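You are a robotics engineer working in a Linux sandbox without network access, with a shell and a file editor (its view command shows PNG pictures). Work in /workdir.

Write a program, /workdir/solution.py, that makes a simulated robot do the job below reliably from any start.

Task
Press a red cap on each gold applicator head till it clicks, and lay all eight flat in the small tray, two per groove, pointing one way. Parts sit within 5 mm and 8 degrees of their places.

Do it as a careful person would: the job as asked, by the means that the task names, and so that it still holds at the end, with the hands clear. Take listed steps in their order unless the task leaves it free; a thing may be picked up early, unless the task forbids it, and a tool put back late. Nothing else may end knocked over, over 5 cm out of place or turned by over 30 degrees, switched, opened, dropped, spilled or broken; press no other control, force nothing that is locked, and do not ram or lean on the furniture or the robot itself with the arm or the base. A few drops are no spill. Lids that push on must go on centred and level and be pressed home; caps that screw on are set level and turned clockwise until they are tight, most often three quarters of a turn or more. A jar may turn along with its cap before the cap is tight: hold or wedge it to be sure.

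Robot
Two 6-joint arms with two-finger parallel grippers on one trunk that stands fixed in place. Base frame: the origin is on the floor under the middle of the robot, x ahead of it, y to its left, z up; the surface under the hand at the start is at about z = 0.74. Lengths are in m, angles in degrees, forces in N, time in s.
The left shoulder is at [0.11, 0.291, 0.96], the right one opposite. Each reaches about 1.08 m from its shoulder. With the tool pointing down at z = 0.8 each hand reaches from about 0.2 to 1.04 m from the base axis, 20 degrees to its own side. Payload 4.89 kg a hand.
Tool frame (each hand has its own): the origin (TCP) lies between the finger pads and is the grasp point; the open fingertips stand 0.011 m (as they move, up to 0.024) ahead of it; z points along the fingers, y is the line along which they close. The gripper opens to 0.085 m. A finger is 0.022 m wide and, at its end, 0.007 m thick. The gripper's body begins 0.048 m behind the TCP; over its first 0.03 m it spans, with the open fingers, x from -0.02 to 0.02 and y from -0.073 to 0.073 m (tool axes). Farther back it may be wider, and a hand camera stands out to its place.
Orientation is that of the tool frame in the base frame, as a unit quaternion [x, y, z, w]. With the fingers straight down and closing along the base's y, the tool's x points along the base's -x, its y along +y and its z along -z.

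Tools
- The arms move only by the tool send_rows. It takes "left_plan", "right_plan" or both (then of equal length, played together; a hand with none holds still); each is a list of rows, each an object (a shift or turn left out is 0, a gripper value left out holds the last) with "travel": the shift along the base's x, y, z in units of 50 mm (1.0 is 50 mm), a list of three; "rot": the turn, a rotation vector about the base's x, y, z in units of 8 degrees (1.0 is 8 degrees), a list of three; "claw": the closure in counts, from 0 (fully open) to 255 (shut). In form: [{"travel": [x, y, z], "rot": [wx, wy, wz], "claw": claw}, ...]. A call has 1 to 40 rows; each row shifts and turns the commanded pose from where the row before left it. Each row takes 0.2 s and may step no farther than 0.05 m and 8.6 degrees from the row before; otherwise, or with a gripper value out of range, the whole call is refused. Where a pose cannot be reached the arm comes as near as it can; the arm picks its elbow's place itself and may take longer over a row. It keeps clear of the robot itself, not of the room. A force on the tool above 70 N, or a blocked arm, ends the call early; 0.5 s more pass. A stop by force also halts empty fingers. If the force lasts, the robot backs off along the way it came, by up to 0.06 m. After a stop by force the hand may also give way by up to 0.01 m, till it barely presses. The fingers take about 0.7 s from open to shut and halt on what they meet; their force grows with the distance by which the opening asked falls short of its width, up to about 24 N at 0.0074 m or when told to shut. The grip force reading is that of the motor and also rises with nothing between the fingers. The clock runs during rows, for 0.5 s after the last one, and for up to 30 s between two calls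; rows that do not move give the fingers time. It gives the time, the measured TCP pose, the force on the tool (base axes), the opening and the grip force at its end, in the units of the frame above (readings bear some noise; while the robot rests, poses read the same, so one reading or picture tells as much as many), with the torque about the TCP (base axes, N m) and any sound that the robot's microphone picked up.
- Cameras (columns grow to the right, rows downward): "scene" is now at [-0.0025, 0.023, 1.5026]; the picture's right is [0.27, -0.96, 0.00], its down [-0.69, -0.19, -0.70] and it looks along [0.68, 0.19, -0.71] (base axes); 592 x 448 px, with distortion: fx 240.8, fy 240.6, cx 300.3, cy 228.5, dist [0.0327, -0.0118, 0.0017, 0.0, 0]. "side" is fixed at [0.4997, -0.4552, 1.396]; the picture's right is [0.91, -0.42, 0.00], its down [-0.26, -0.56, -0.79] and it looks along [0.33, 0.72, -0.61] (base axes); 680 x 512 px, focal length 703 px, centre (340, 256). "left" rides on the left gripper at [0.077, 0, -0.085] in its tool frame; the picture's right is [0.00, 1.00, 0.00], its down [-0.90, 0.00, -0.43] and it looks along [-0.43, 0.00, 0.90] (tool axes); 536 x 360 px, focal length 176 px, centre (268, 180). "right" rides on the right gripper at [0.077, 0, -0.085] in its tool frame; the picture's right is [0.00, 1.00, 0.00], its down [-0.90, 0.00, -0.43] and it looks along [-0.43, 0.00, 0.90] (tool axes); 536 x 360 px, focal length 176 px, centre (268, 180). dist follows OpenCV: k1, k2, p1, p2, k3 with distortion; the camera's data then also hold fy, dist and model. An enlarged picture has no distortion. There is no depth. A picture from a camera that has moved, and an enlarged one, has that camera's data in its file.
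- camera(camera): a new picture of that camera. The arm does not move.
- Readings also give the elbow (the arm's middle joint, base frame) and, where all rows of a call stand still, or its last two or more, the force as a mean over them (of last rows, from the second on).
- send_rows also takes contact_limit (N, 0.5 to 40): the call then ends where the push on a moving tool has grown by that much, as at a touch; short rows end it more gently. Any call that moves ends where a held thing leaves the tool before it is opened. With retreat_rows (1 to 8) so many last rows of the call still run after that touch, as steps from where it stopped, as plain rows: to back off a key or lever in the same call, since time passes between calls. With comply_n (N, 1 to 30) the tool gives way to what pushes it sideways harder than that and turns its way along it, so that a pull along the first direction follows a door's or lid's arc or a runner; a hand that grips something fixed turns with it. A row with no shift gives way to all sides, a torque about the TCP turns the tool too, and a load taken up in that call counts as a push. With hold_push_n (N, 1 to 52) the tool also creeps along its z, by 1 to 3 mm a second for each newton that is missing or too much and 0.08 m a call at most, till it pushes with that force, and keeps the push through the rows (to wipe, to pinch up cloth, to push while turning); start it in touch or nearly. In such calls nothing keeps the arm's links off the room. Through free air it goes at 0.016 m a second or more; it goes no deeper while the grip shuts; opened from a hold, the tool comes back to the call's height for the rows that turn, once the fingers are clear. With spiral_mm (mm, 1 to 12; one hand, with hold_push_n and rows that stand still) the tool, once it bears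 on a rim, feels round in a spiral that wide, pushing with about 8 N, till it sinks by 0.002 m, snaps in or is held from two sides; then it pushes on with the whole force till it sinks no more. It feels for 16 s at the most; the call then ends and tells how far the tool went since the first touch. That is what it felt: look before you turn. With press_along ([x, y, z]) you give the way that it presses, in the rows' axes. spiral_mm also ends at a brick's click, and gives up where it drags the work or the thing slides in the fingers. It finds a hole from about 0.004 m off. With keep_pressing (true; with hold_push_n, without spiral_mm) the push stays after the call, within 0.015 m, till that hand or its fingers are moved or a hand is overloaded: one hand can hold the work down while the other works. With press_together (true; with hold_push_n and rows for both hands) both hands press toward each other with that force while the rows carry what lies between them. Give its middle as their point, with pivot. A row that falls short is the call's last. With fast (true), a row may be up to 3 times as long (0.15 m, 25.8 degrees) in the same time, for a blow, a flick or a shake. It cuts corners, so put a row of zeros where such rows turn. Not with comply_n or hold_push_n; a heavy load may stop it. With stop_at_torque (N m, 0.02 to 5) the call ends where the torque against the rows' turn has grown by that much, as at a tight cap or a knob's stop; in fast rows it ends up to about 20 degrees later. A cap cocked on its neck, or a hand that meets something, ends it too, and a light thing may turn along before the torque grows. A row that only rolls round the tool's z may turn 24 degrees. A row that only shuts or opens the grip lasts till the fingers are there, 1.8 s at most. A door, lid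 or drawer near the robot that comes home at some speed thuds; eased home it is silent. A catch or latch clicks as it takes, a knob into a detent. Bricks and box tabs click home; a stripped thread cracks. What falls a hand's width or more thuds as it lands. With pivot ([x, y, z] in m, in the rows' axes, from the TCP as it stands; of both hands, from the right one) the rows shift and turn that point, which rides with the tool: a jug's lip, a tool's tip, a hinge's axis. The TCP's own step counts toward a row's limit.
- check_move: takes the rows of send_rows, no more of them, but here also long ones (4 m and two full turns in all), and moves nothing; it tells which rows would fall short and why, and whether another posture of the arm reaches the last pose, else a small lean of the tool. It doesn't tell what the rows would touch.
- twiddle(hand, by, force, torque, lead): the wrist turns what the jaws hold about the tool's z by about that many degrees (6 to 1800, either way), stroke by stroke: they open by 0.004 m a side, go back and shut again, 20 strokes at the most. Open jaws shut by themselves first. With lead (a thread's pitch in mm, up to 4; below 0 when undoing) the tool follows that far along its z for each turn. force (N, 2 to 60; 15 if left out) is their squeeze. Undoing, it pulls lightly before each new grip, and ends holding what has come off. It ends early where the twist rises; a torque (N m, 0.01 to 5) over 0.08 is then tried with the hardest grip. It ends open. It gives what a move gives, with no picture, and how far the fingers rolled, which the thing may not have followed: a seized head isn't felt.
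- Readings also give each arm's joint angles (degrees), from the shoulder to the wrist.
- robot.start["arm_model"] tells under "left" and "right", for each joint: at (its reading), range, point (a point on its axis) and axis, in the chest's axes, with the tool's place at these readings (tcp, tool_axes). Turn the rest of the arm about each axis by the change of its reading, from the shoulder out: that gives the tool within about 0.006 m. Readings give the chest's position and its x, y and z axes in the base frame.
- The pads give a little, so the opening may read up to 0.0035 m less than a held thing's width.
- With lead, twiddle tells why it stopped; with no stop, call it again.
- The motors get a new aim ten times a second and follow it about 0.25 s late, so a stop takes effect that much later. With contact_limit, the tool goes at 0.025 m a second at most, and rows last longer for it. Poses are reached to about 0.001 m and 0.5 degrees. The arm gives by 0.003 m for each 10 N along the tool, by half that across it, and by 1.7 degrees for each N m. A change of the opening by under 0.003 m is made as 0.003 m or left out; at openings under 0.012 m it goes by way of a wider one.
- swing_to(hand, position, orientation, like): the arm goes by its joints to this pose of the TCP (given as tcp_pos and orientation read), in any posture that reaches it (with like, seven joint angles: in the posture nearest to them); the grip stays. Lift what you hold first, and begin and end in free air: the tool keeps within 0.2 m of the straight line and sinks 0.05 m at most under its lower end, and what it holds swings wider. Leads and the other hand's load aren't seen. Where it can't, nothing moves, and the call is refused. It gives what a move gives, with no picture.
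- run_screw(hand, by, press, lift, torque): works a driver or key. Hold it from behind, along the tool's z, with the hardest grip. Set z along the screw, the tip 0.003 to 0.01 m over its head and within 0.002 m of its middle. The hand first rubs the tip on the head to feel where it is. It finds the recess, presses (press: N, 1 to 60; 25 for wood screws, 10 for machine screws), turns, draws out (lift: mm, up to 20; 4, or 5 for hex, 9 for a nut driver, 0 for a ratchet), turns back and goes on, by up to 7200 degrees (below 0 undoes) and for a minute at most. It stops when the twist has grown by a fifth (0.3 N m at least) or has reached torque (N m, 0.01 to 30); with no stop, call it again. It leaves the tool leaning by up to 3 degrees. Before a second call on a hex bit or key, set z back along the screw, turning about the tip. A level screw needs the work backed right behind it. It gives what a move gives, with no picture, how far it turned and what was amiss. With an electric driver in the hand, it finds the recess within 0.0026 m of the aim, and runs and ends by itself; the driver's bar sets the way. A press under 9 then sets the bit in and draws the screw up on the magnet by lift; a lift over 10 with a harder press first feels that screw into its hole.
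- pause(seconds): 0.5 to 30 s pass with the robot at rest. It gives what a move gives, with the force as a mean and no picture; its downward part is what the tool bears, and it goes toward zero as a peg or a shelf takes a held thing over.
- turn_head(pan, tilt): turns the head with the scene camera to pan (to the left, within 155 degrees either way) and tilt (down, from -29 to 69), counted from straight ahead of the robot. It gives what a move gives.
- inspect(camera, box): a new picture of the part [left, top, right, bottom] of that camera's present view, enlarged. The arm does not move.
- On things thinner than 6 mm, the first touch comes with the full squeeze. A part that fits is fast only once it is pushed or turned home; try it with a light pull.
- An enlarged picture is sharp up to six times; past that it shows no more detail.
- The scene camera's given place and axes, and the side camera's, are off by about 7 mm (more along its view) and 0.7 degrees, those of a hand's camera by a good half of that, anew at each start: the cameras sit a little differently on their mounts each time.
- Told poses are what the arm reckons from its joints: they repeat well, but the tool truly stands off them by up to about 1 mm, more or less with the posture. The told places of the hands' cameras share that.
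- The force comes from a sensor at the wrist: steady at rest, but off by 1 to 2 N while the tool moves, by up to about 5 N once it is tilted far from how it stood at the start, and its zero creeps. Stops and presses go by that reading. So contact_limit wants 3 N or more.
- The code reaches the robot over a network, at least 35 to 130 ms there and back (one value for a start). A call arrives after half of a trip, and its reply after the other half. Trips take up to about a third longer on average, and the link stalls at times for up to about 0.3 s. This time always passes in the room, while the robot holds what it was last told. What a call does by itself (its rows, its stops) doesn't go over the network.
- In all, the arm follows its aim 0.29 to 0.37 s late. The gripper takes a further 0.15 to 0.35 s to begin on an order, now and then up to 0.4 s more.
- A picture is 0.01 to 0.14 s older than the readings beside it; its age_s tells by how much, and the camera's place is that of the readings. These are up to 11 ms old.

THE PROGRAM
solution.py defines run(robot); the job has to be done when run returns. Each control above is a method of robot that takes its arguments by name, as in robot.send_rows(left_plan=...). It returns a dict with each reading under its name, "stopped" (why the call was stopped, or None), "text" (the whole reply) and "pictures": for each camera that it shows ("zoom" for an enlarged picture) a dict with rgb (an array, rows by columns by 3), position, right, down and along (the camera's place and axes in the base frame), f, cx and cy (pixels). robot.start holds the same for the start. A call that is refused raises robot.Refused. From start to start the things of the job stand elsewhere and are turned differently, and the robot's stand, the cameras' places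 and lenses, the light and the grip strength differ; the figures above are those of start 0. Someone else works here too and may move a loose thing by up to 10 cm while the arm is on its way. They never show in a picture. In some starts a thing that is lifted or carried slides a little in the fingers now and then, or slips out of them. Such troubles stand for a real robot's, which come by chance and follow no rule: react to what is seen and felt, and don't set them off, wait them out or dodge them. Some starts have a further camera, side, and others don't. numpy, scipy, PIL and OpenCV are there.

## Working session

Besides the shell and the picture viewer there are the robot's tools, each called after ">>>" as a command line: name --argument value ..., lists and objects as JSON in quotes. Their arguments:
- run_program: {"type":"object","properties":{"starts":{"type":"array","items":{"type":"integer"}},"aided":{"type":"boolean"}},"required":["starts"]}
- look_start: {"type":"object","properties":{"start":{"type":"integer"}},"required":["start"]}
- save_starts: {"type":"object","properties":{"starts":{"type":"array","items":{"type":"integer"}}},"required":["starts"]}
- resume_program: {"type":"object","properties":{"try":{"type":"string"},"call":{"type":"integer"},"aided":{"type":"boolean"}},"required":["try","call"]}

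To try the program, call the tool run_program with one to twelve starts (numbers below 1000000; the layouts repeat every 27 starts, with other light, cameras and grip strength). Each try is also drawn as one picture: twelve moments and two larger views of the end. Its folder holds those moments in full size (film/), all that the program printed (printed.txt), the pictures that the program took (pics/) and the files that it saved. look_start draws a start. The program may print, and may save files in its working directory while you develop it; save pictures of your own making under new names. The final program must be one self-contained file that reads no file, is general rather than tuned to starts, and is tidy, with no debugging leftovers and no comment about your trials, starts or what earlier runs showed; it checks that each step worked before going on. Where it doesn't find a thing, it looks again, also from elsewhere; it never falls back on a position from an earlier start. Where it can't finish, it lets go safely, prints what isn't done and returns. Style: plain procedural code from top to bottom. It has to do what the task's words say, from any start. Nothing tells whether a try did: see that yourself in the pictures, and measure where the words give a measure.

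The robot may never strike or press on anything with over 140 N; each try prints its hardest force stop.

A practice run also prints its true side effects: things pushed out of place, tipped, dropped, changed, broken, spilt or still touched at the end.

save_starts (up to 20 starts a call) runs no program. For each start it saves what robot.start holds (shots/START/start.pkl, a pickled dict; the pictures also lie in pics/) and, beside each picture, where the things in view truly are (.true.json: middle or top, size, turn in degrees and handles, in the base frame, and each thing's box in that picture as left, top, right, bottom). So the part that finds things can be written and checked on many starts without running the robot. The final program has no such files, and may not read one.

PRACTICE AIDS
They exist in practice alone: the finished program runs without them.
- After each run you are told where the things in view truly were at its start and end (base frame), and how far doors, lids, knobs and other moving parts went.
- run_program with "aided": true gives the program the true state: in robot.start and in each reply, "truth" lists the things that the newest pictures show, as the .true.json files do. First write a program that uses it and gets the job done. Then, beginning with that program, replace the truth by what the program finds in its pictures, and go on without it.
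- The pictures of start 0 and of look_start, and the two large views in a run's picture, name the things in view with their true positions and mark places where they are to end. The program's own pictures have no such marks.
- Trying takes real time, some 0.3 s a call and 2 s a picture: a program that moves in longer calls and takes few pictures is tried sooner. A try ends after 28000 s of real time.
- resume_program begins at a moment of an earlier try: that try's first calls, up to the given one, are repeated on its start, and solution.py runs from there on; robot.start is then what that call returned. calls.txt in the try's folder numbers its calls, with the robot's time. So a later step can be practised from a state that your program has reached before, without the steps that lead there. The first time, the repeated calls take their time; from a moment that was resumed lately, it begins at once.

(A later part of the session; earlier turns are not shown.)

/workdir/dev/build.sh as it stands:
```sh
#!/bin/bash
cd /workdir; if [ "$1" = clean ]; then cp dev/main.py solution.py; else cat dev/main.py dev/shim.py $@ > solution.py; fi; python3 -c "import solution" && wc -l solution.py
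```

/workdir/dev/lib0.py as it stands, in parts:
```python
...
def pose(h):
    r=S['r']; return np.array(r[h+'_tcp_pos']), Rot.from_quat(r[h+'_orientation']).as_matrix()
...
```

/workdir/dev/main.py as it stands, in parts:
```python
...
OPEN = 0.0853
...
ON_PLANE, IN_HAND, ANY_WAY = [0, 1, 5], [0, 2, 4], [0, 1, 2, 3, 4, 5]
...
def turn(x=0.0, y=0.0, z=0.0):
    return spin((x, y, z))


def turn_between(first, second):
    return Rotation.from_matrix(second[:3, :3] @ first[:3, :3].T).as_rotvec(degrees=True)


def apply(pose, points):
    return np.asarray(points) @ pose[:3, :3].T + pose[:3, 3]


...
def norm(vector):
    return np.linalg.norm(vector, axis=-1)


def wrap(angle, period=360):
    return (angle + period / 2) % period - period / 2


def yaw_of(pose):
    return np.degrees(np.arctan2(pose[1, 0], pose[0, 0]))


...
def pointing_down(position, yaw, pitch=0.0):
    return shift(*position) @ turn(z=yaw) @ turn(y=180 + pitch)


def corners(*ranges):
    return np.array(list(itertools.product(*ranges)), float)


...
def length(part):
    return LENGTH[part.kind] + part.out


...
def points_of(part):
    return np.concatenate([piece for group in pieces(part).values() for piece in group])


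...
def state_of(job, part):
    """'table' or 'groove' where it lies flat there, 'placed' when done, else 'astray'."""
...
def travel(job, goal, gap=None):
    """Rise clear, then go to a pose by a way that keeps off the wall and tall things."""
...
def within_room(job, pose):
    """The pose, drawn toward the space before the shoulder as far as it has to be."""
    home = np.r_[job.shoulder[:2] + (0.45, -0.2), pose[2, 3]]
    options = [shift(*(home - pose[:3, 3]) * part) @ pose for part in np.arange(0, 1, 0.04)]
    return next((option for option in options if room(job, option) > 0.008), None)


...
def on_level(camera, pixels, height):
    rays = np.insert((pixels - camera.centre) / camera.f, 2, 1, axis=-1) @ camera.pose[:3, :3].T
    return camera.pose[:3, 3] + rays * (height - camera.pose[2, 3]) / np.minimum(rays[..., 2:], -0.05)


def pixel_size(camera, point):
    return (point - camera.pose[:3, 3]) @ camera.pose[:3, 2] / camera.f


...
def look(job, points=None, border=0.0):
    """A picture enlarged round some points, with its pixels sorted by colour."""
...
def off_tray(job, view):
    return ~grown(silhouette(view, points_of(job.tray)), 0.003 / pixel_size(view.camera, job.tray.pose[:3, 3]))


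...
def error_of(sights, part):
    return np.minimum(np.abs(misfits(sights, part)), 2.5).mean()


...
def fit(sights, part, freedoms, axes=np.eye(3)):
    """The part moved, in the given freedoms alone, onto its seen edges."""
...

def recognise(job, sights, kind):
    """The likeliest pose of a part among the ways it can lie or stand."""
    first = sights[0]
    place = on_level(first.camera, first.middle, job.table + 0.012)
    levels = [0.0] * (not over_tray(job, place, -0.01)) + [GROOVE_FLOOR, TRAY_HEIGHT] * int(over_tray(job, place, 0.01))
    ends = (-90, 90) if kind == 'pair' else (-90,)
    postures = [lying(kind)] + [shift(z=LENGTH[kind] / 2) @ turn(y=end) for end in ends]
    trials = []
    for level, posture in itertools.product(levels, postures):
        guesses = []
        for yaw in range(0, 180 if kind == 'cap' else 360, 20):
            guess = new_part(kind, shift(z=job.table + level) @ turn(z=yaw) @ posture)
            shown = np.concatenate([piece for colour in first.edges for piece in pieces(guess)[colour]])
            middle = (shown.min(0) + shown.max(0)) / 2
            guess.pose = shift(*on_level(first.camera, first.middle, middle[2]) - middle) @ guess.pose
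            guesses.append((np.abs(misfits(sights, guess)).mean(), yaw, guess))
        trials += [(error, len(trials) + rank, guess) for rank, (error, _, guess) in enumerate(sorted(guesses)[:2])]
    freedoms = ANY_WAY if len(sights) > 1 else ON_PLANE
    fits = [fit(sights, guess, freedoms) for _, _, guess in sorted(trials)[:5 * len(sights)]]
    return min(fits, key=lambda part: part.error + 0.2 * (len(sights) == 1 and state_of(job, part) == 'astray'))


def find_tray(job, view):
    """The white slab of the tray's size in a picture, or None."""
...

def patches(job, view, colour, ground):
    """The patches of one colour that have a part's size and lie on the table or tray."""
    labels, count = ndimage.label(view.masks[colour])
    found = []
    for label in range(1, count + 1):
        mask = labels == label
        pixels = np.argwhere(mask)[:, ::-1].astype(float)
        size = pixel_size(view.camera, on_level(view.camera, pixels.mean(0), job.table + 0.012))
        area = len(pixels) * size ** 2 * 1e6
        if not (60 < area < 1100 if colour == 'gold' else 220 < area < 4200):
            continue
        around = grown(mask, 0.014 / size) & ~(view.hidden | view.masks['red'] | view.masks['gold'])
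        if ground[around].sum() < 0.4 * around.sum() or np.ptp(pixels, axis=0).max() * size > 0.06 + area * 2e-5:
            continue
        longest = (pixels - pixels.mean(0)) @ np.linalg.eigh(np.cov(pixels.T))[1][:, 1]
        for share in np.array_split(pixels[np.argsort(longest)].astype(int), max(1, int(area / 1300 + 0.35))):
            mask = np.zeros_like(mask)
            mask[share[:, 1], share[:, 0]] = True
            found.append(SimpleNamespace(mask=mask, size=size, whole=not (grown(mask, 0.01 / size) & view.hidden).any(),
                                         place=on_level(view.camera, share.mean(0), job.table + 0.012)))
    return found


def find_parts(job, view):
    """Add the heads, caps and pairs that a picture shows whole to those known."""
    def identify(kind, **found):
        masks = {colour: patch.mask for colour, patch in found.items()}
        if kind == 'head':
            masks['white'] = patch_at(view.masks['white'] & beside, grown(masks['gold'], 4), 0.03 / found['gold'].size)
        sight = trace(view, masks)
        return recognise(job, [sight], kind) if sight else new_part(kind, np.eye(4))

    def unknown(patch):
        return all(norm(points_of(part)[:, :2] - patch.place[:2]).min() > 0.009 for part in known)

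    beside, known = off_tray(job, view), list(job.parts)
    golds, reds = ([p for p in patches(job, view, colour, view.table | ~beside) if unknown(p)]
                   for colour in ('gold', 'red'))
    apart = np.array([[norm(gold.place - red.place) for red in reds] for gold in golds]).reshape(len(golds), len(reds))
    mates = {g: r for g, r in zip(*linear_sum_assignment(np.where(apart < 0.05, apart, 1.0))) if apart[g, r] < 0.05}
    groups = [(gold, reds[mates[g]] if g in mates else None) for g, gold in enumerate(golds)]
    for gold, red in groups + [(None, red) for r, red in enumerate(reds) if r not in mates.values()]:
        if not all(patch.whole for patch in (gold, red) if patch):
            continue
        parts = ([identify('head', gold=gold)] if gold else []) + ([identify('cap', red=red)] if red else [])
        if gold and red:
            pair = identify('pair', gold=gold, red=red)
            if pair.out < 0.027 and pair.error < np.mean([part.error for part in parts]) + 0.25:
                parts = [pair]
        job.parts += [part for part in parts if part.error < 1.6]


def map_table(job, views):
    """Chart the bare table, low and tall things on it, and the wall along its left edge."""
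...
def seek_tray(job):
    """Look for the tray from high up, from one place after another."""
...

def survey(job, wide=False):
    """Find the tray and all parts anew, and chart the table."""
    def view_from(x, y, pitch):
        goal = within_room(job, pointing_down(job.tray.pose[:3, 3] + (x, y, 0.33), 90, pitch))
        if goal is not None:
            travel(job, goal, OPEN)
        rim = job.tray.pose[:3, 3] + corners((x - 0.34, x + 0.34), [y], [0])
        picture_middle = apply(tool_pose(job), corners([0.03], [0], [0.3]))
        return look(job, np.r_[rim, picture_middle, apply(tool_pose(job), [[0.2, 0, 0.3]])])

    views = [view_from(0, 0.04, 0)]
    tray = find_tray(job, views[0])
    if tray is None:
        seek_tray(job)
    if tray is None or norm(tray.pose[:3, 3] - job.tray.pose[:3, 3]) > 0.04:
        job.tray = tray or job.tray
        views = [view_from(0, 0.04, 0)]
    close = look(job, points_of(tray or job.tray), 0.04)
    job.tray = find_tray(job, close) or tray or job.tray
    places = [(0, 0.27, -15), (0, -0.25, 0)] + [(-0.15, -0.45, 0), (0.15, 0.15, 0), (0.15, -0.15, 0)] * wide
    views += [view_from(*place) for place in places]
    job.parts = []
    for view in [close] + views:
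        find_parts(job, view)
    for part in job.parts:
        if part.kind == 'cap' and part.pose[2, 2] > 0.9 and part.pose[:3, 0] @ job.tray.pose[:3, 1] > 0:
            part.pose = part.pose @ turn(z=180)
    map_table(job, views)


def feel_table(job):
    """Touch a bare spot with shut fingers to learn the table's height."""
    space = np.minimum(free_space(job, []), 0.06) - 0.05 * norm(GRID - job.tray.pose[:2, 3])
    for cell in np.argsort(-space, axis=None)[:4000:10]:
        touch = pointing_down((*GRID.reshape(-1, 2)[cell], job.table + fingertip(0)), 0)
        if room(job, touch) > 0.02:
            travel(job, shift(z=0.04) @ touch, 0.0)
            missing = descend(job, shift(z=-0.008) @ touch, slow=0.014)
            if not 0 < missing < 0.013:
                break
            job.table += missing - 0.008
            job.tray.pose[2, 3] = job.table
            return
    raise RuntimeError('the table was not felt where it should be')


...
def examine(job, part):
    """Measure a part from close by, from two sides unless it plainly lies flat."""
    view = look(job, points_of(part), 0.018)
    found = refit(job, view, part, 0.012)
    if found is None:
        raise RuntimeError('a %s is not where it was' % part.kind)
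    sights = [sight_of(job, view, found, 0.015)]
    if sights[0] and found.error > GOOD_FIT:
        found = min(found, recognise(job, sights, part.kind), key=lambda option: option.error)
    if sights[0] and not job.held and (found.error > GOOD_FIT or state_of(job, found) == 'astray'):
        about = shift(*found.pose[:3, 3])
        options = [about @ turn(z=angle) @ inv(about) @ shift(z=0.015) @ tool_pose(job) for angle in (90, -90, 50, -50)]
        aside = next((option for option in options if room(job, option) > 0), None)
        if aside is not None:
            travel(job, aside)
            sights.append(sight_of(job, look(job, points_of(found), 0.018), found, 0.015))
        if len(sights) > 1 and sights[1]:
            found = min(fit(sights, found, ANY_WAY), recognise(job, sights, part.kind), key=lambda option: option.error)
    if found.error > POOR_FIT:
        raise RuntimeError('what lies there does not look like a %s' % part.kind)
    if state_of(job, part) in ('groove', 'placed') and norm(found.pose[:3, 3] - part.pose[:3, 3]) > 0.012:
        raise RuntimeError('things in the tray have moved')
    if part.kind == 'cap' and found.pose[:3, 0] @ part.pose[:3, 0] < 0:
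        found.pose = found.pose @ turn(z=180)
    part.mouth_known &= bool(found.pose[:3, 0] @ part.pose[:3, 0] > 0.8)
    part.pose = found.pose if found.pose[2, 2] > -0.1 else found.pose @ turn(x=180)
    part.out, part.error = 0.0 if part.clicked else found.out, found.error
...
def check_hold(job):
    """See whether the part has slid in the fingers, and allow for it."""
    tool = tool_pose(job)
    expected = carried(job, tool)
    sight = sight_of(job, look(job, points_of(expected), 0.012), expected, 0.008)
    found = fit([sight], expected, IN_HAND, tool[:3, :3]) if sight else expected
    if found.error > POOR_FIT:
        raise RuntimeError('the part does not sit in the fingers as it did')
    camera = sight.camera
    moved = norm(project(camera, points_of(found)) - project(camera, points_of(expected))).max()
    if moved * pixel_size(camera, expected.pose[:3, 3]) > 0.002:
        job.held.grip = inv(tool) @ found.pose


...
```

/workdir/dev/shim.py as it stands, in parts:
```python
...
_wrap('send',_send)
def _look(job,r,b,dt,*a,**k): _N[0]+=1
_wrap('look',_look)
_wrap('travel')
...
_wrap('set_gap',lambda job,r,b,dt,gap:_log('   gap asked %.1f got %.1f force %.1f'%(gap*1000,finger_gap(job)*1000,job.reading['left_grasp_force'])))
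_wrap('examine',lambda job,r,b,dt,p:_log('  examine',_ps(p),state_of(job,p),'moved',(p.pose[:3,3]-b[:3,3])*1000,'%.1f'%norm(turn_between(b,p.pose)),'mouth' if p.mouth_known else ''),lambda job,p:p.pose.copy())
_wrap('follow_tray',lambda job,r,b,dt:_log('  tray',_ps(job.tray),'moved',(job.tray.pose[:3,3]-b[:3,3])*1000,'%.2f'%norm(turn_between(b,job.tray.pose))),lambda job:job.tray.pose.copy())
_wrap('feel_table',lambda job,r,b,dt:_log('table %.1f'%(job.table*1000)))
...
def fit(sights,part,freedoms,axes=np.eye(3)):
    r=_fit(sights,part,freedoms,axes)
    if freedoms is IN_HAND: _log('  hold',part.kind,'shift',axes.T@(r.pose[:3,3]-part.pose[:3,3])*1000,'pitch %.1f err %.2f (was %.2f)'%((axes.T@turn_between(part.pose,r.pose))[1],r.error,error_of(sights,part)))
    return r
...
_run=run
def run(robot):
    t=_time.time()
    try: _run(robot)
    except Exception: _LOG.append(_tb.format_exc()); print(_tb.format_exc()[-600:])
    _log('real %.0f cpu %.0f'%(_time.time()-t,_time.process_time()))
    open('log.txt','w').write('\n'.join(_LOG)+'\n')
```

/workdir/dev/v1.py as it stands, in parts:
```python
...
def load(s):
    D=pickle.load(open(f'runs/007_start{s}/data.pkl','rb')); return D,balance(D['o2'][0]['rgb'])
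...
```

View /workdir/a.png

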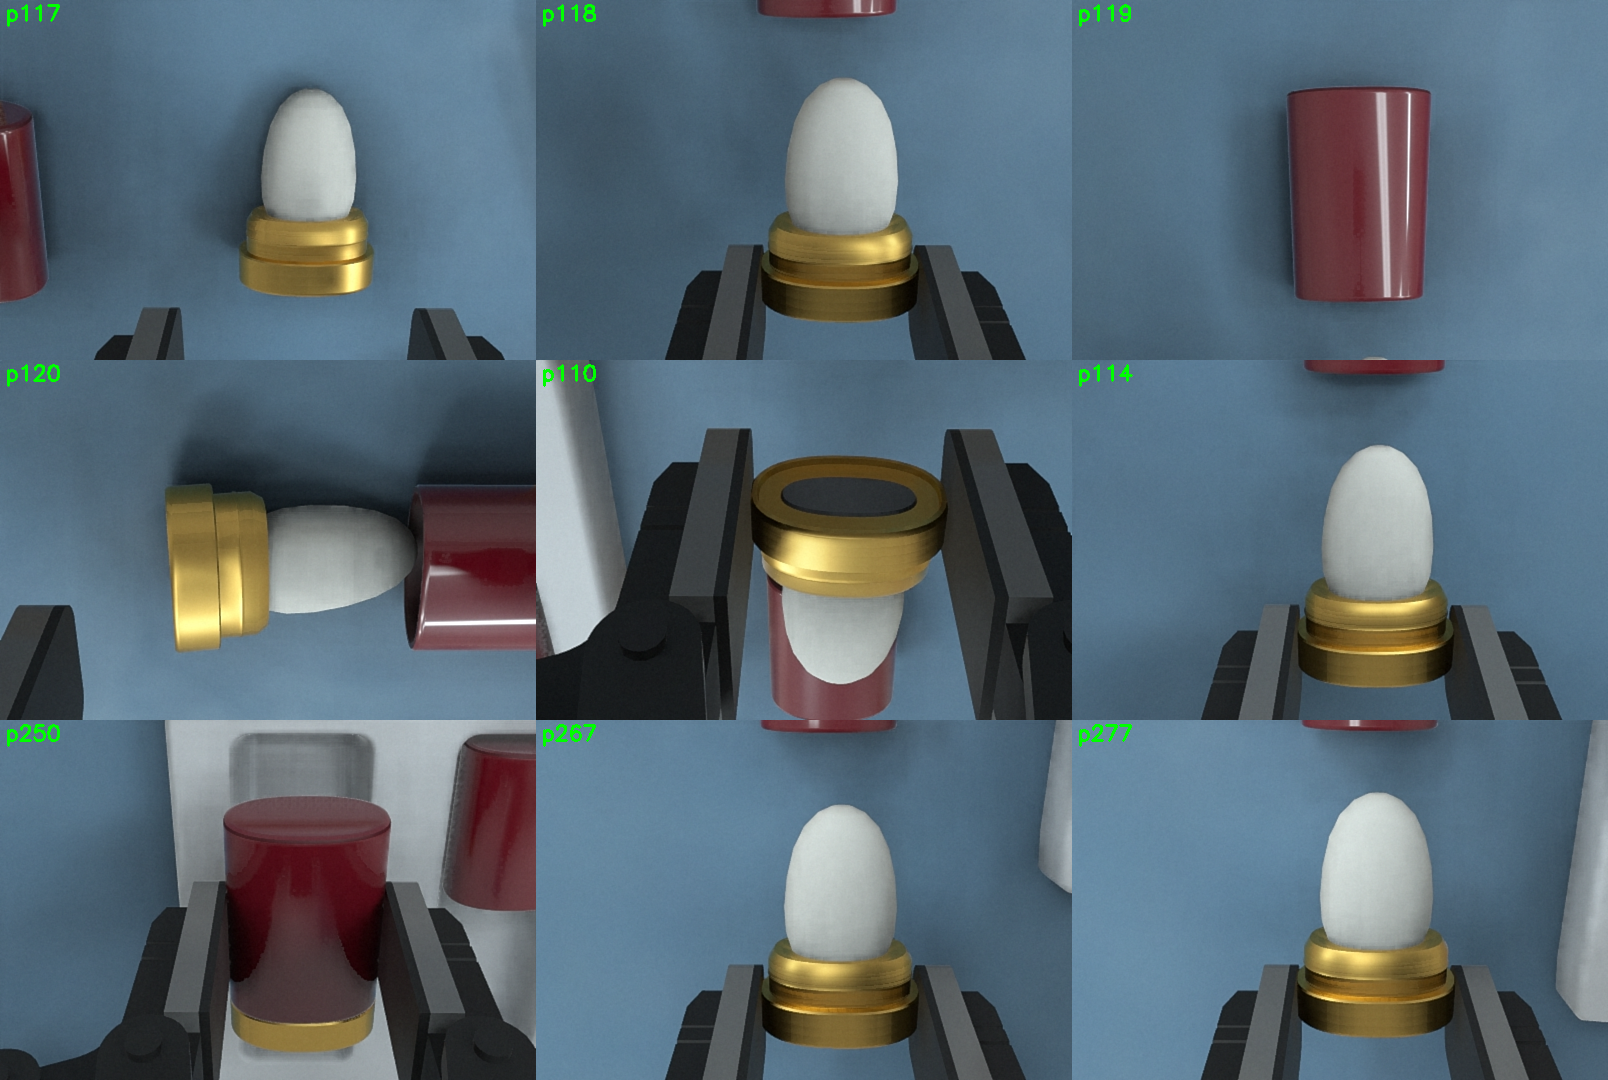

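```bash
cd /workdir/dev; python3 - <<'E'
s=open('main.py').read()
def rep(a,b):
    global s
    assert s.count(a)==1,(s.count(a),a)
    s=s.replace(a,b)
rep('''def recognise(job, sights, kind):
    """The likeliest pose of a part among the ways it can lie or stand."""
''','''def doubt(job, part):
    """The outline error, raised for poses in which a part is seldom found."""
    return part.error + 0.4 * (state_of(job, part) == 'astray')


def recognise(job, sights, kind):
    """The likeliest pose of a part among the ways it can lie or stand; with two views, or lean."""
''')
rep('''    trials = []
    for level, posture in itertools.product(levels, postures):
        guesses = []
''','''    fits = []
    for level, posture in itertools.product(levels, postures):
        guesses = []
''')
rep('''        trials += [(error, len(trials) + rank, guess) for rank, (error, _, guess) in enumerate(sorted(guesses)[:2])]
    freedoms = ANY_WAY if len(sights) > 1 else ON_PLANE
    fits = [fit(sights, guess, freedoms) for _, _, guess in sorted(trials)[:5 * len(sights)]]
    return min(fits, key=lambda part: part.error + 0.2 * (len(sights) == 1 and state_of(job, part) == 'astray'))
''','''        fits += [fit(sights, guess, ON_PLANE) for _, _, guess in sorted(guesses)[:2]]
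    if len(sights) > 1:
        leaning = [fit(sights, part, ANY_WAY) for part in sorted(fits, key=lambda part: part.error)[:8]]
        fits += [part for part in leaning if state_of(job, part) == 'astray']
    return min(fits, key=lambda part: doubt(job, part))
''')
rep('''        found = min(found, recognise(job, sights, part.kind), key=lambda option: option.error)
''','''        found = min(found, recognise(job, sights, part.kind), key=lambda option: doubt(job, option))
''')
rep('''            found = min(fit(sights, found, ANY_WAY), recognise(job, sights, part.kind), key=lambda option: option.error)
''','''            found = recognise(job, sights, part.kind)
''')
rep('''def find_parts(job, view):
    """Add the heads, caps and pairs that a picture shows whole to those known."""
''','''def unknown(job, patch):
    return all(norm(points_of(part)[:, :2] - patch.place[:2]).min() > 0.009 for part in job.parts)


def find_parts(job, view):
    """Add the heads, caps and pairs that a picture shows whole to those known."""
''')
rep('''    def unknown(patch):
        return all(norm(points_of(part)[:, :2] - patch.place[:2]).min() > 0.009 for part in known)

    beside, known = off_tray(job, view), list(job.parts)
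    golds, reds = ([p for p in patches(job, view, colour, view.table | ~beside) if unknown(p)]
                   for colour in ('gold', 'red'))
''','''    beside = off_tray(job, view)
    golds, reds = (patches(job, view, colour) for colour in ('gold', 'red'))
''')
rep('''def patches(job, view, colour, ground):
    """The patches of one colour that have a part's size and lie on the table or tray."""
    labels, count = ndimage.label(view.masks[colour])
    found = []
''','''def patches(job, view, colour):
    """The patches of one colour and a part's size on the table or tray that are no known part."""
    labels, count = ndimage.label(view.masks[colour])
    ground, found = view.table | ~off_tray(job, view), []
''')
rep('''                                         place=on_level(view.camera, share.mean(0), job.table + 0.012)))
    return found
''','''                                         place=on_level(view.camera, share.mean(0), job.table + 0.012)))
    return [patch for patch in found if unknown(job, patch)]
''')
a=s.index('def survey(job'); b=s.index('def feel_table')
s=s[:a]+'''def overlook(job, x, y, pitch):
    """A view from high up of the stretch of table at this offset from the tray."""
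    middle = job.tray.pose[:3, 3] + (x, y, 0)
    goal = within_room(job, pointing_down(middle + (0, 0, 0.33), 90, pitch))
    if goal is not None:
        travel(job, goal, OPEN)
    return look(job, middle + corners((-0.3, 0.3), (-0.2, 0.2), [0]))


def survey(job, wide=False):
    """Find the tray and all parts anew, and chart the table."""
    view = overlook(job, 0, 0, 0)
    tray = find_tray(job, view)
    if tray is None:
        seek_tray(job)
    if tray is None or norm(tray.pose[:3, 3] - job.tray.pose[:3, 3]) > 0.04:
        job.tray = tray or job.tray
        view = overlook(job, 0, 0, 0)
    close = look(job, points_of(tray or job.tray), 0.04)
    job.tray = find_tray(job, close) or tray or job.tray
    job.parts, views = [], []
    find_parts(job, close)
    others = [(0, 0.25, -15), (0, -0.25, 0)] + [(-0.15, -0.45, 0), (0.15, 0.15, 0), (0.15, -0.15, 0)] * wide
    for place in [None] + others:
        views.append(overlook(job, *place) if place else view)
        for patch in patches(job, views[-1], 'gold') + patches(job, views[-1], 'red'):
            if patch.whole and unknown(job, patch):
                find_parts(job, look(job, patch.place[None], 0.07))
    for part in job.parts:
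        if part.kind == 'cap' and part.pose[2, 2] > 0.9 and part.pose[:3, 0] @ job.tray.pose[:3, 1] > 0:
            part.pose = part.pose @ turn(z=180)
    map_table(job, views)


'''+s[b:]
rep('''    if moved * pixel_size(camera, expected.pose[:3, 3]) > 0.002:
''','''    if moved * pixel_size(camera, expected.pose[:3, 3]) > 0.002 and error_of([sight], expected) > found.error + 0.9:
''')
open('main.py','w').write(s)

s=open('shim.py').read()
rep('''def _look(job,r,b,dt,*a,**k): _N[0]+=1
''','''_REC=[]; _TRUTH=[None]
import copy as _cp, sys as _sys
def _look(job,r,b,dt,*a,**k):
    _N[0]+=1
    _REC.append(_cp.deepcopy(dict(n=_N[0],who=_sys._getframe(2).f_code.co_name,reading={k:v for k,v in job.reading.items() if k not in('pictures','truth')},mount=job.mount,cast=job.cast,tray=job.tray,table=job.table,held=job.held,parts=job.parts,truth=_TRUTH[0],subject=_SUBJ[0])))
_SUBJ=[None]
def _true(p):
    if not _TRUTH[0]: return ''
    c=apply(p.pose,[length(p)/2-0.021,0,0]) if p.kind=='pair' else p.pose[:3,3]
    T=[t for t in _TRUTH[0] if ('head' if p.kind=='head' else 'tray' if p.kind=='tray' else 'cap') in t['name'] and 'centre' in t]
    if not T: return ''
    t=min(T,key=lambda t:norm(c-t['centre']))
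    return ' TRUE-est %s dyaw %.1f size %s'%((t['centre']-c)*1000,wrap(t['yaw']-yaw_of(p.pose),90),np.array(t['size'])*1000)
class _Proxy:
    def __init__(s,r): s.r=r
    def __getattr__(s,n): return getattr(s.r,n)
    def inspect(s,**k):
        x=s.r.inspect(**k); _TRUTH[0]=x.get('truth'); return x
''')
rep(''''mouth' if p.mouth_known else ''),lambda job,p:p.pose.copy())''',''''mouth' if p.mouth_known else '',_true(p)),lambda job,p:(_SUBJ.__setitem__(0,p),p.pose.copy())[1])''')
rep('''%norm(turn_between(b,job.tray.pose))),''','''%norm(turn_between(b,job.tray.pose)),_true(job.tray)),''')
rep('''r.error,error_of(sights,part)))''','''r.error,error_of(sights,part)),_true(part))''')
rep('''    try: _run(robot)''','''    try: _run(_Proxy(robot))''')
rep('''    open('log.txt','w')''','''    _pk.dump(_REC,open('rec.pkl','wb'))
    open('log.txt','w')''')
open('shim.py','w').write(s)
E
./build.sh; python3 -c "
import json,glob
print(json.load(open(glob.glob('/workdir/shots/3/pics/*side*.true.json')[0] if glob.glob('/workdir/shots/3/pics/*side*.true.json') else glob.glob('/workdir/shots/3/pics/*.true.json')[0])))" | cut -c1-1500
python3 -c "
import pickle
D=pickle.load(open('/workdir/runs/007_start0/data.pkl','rb'));print(D['truth'][:3])"
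```

```text
1296 solution.py
{'time_s': 0.0, 'things': [{'name': 'small grooved tray', 'centre': [0.716, 0.162, 0.747], 'size': [0.141, 0.227, 0.014], 'yaw': -88.0, 'tilt': 0, 'foot_top_z': [0.74, 0.754], 'box': [294, 269, 446, 360]}, {'name': 'gold applicator head', 'centre': [0.626, 0.356, 0.747], 'size': [0.031, 0.018, 0.044], 'yaw': 134.0, 'tilt': 99, 'foot_top_z': [0.735, 0.759], 'box': [350, 231, 373, 244]}, {'name': 'gold applicator head', 'centre': [0.571, -0.009, 0.747], 'size': [0.031, 0.018, 0.044], 'yaw': 8.0, 'tilt': 99, 'foot_top_z': [0.735, 0.759], 'box': [235, 340, 259, 368]}, {'name': 'gold applicator head', 'centre': [0.593, 0.284, 0.747], 'size': [0.031, 0.018, 0.044], 'yaw': 48.0, 'tilt': 99, 'foot_top_z': [0.735, 0.759], 'box': [321, 242, 340, 261]}, {'name': 'gold applicator head', 'centre': [0.754, 0.041, 0.747], 'size': [0.031, 0.018, 0.044], 'yaw': 104.0, 'tilt': 99, 'foot_top_z': [0.735, 0.759], 'box': [351, 356, 381, 375]}, {'name': 'gold applicator head', 'centre': [0.727, 0.385, 0.747], 'size': [0.031, 0.018, 0.044], 'yaw': -104.0, 'tilt': 99, 'foot_top_z': [0.735, 0.759], 'box': [405, 236, 429, 249]}, {'name': 'gold applicator head', 'centre': [0.736, -0.094, 0.747], 'size': [0.031, 0.018, 0.044], 'yaw': 137.0, 'tilt': 99, 'foot_top_z': [0.735, 0.759], 'box': [299, 427, 334, 450]}, {'name': 'gold applicator head', 'centre': [0.81, 0.304, 0.747], 'size': [0.031, 0.018, 0.044], 'yaw': -37.0, 'tilt': 99, 'foot_top_z': [0.735, 0.759], 'box': [436, 264, 462, 282]}, {'name': 'gold
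[{'name': 'small grooved tray', 'centre': [0.672, 0.23, 0.747], 'size': [0.141, 0.227, 0.014], 'yaw': -89.0, 'tilt': 0, 'foot_top_z': [0.74, 0.754]}, {'name': 'gold applicator head', 'centre': [0.768, 0.378, 0.747], 'size': [0.031, 0.018, 0.044], 'yaw': 66.0, 'tilt': 99, 'foot_top_z': [0.735, 0.759]}, {'name': 'gold applicator head', 'centre': [0.592, 0.114, 0.747], 'size': [0.031, 0.018, 0.044], 'yaw': 163.0, 'tilt': 99, 'foot_top_z': [0.735, 0.759]}]
```

```bash
cd /workdir/dev; python3 - <<'E'
s=open('shim.py').read()
s=s.replace("""size %s'%((t['centre']-c)*1000,wrap(t['yaw']-yaw_of(p.pose),90),np.array(t['size'])*1000)""","""tilt %d (est %.0f)'%((t['centre']-c)*1000,wrap(t['yaw']-yaw_of(p.pose),90),t['tilt'],np.degrees(np.arccos(p.pose[2,0])))""")
open('shim.py','w').write(s)
E
./build.sh
```

```text
1296 solution.py
```

>>> run_program --starts '[1,5,11]' --aided true

```text
start 1: the program ran to its end; ended at 1012 s after 514 calls; force stops 0; side effects: none; picture: runs/009_start1/film.png
truly, at the start (base frame, m): small grooved tray middle [0.796, 0.13, 0.747], turned -90.0 degrees; gold applicator head middle [0.86, 0.276, 0.747], turned -42.0 degrees; gold applicator head middle [0.793, -0.028, 0.747], turned 170.0 degrees; gold applicator head middle [0.66, 0.001, 0.747], turned 161.0 degrees; gold applicator head middle [0.912, -0.115, 0.747], turned -130.0 degrees; gold applicator head middle [0.77, 0.399, 0.747], turned 35.0 degrees; gold applicator head middle [0.708, 0.278, 0.747], turned 93.0 degrees; gold applicator head middle [0.849, 0.373, 0.747], turned -17.0 degrees; gold applicator head middle [0.76, 0.255, 0.747], turned -92.0 degrees; red cap middle [0.877, 0.157, 0.752], turned 0.0 degrees; red cap middle [0.877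, 0.103, 0.752], turned 0.0 degrees; red cap middle [0.823, 0.158, 0.752], turned 0.0 degrees; red cap middle [0.823, 0.1, 0.752], turned 0.0 degrees; red cap middle [0.769, 0.159, 0.752], turned 0.0 degrees; red cap middle [0.769, 0.102, 0.752], turned 0.0 degrees; red cap middle [0.715, 0.157, 0.752], turned 0.0 degrees
truly, at the end (base frame, m): small grooved tray middle [0.796, 0.128, 0.747], turned -90.0 degrees; gold applicator head middle [0.769, 0.158, 0.752], turned 0.0 degrees; gold applicator head middle [0.877, 0.104, 0.752], turned 0.0 degrees; gold applicator head middle [0.823, 0.108, 0.752], turned 0.0 degrees; gold applicator head middle [0.715, 0.103, 0.752], turned 0.0 degrees; gold applicator head middle [0.877, 0.155, 0.752], turned 0.0 degrees; gold applicator head middle [0.769, 0.106, 0.752], turned 0.0 degrees; gold applicator head middle [0.715, 0.156, 0.752], turned 0.0 degrees; gold applicator head middle [0.823, 0.159, 0.752], turned 0.0 degrees; red cap middle [0.877, 0.148, 0.752], turned 0.0 degrees; red cap middle [0.877, 0.097, 0.752], turned 0.0 degrees; red cap middle [0.823, 0.152, 0.752], turned 0.0 degrees; red cap middle [0.823, 0.1, 0.752], turned 0.0 degrees; red cap middle [0.769, 0.151, 0.752], turned 0.0 degrees; red cap middle [0.769, 0.099, 0.752], turned 0.0 degrees; red cap middle [0.715, 0.149, 0.752], turned 0.0 degrees
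Hitch: the tray is not where it was
Hitch: the tray is not where it was
Hitch: the head did not come down on the table
Hitch: the fingers met something on the way down
Hitch: the part slipped out of the fingers
Hitch: the fingers met something on the way down
Hitch: the fingers met something on the way down
All eight heads are capped and lie in the tray.

start 5: the program ran to its end; ended at 744 s after 360 calls; force stops 0; side effects: none; picture: runs/009_start5/film.png
truly, at the start (base frame, m): small grooved tray middle [0.746, 0.18, 0.747], turned -90.0 degrees; gold applicator head middle [0.875, -0.003, 0.747], turned 41.0 degrees; gold applicator head middle [0.689, -0.057, 0.747], turned -161.0 degrees; gold applicator head middle [0.616, 0.029, 0.747], turned -147.0 degrees; gold applicator head middle [0.862, 0.317, 0.747], turned -33.0 degrees; gold applicator head middle [0.805, 0.426, 0.747], turned 137.0 degrees; gold applicator head middle [0.907, 0.185, 0.747], turned 140.0 degrees; gold applicator head middle [0.789, 0.497, 0.747], turned -106.0 degrees; gold applicator head middle [0.703, 0.068, 0.747], turned -177.0 degrees; red cap middle [0.827, 0.207, 0.752], turned 0.0 degrees; red cap middle [0.827, 0.153, 0.752], turned 0.0 degrees; red cap middle [0.773, 0.208, 0.752], turned 0.0 degrees; red cap middle [0.773, 0.15, 0.752], turned 0.0 degrees; red cap middle [0.719, 0.209, 0.752], turned 0.0 degrees; red cap middle [0.719, 0.152, 0.752], turned 0.0 degrees; red cap middle [0.665, 0.207, 0.752], turned 0.0 degrees
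truly, at the end (base frame, m): small grooved tray middle [0.746, 0.177, 0.747], turned -90.0 degrees; gold applicator head middle [0.827, 0.152, 0.752], turned 0.0 degrees; gold applicator head middle [0.665, 0.154, 0.752], turned 0.0 degrees; gold applicator head middle [0.719, 0.152, 0.752], turned 0.0 degrees; gold applicator head middle [0.827, 0.203, 0.752], turned 0.0 degrees; gold applicator head middle [0.773, 0.205, 0.752], turned 0.0 degrees; gold applicator head middle [0.665, 0.206, 0.752], turned 0.0 degrees; gold applicator head middle [0.72, 0.205, 0.753], turned 0.0 degrees; gold applicator head middle [0.773, 0.152, 0.752], turned 0.0 degrees; red cap middle [0.827, 0.196, 0.752], turned 0.0 degrees; red cap middle [0.827, 0.145, 0.752], turned 0.0 degrees; red cap middle [0.773, 0.198, 0.752], turned 0.0 degrees; red cap middle [0.773, 0.145, 0.752], turned 0.0 degrees; red cap middle [0.72, 0.198, 0.753], turned 0.0 degrees; red cap middle [0.719, 0.145, 0.752], turned 0.0 degrees; red cap middle [0.665, 0.199, 0.752], turned 0.0 degrees
All eight heads are capped and lie in the tray.

start 11: the program ran to its end; ended at 3787 s after 1687 calls; force stops 0; side effects: none; picture: runs/009_start11/film.png
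truly, at the start (base frame, m): small grooved tray middle [0.446, 0.18, 0.747], turned -90.0 degrees; gold applicator head middle [0.399, 0.375, 0.747], turned -110.0 degrees; gold applicator head middle [0.283, 0.298, 0.747], turned 42.0 degrees; gold applicator head middle [0.293, 0.067, 0.747], turned -26.0 degrees; gold applicator head middle [0.283, 0.175, 0.747], turned -26.0 degrees; gold applicator head middle [0.631, 0.208, 0.747], turned 17.0 degrees; gold applicator head middle [0.616, 0.34, 0.747], turned -32.0 degrees; gold applicator head middle [0.409, 0.3, 0.747], turned -159.0 degrees; gold applicator head middle [0.403, 0.051, 0.747], turned -57.0 degrees; red cap middle [0.527, 0.207, 0.752], turned 0.0 degrees; red cap middle [0.527, 0.153, 0.752], turned 0.0 degrees; red cap middle [0.473, 0.208, 0.752], turned 0.0 degrees; red cap middle [0.473, 0.15, 0.752], turned 0.0 degrees; red cap middle [0.419, 0.209, 0.752], turned 0.0 degrees; red cap middle [0.419, 0.152, 0.752], turned 0.0 degrees; red cap middle [0.365, 0.207, 0.752], turned 0.0 degrees
truly, at the end (base frame, m): small grooved tray middle [0.446, 0.181, 0.747], turned -90.0 degrees; gold applicator head middle [0.399, 0.375, 0.747], turned -110.0 degrees; gold applicator head middle [0.283, 0.298, 0.747], turned 42.0 degrees; gold applicator head middle [0.473, 0.157, 0.752], turned 0.0 degrees; gold applicator head middle [0.401, 0.044, 0.747], turned -117.0 degrees; gold applicator head middle [0.631, 0.208, 0.747], turned 17.0 degrees; gold applicator head middle [0.527, 0.208, 0.752], turned 0.0 degrees; gold applicator head middle [0.473, 0.21, 0.752], turned 0.0 degrees; gold applicator head middle [0.527, 0.157, 0.752], turned 0.0 degrees; red cap middle [0.527, 0.201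, 0.752], turned 0.0 degrees; red cap middle [0.527, 0.149, 0.752], turned 0.0 degrees; red cap middle [0.473, 0.203, 0.752], turned 0.0 degrees; red cap middle [0.473, 0.15, 0.752], turned 0.0 degrees; red cap middle [0.419, 0.209, 0.752], turned 0.0 degrees; red cap middle [0.352, 0.055, 0.749], turned 74.0 degrees; red cap middle [0.365, 0.207, 0.752], turned 0.0 degrees
Hitch: the fingers met something on the way down
Hitch: the fingers met something on the way down
Not done: 4 of the 8 capped heads are not in their places in the tray.
```

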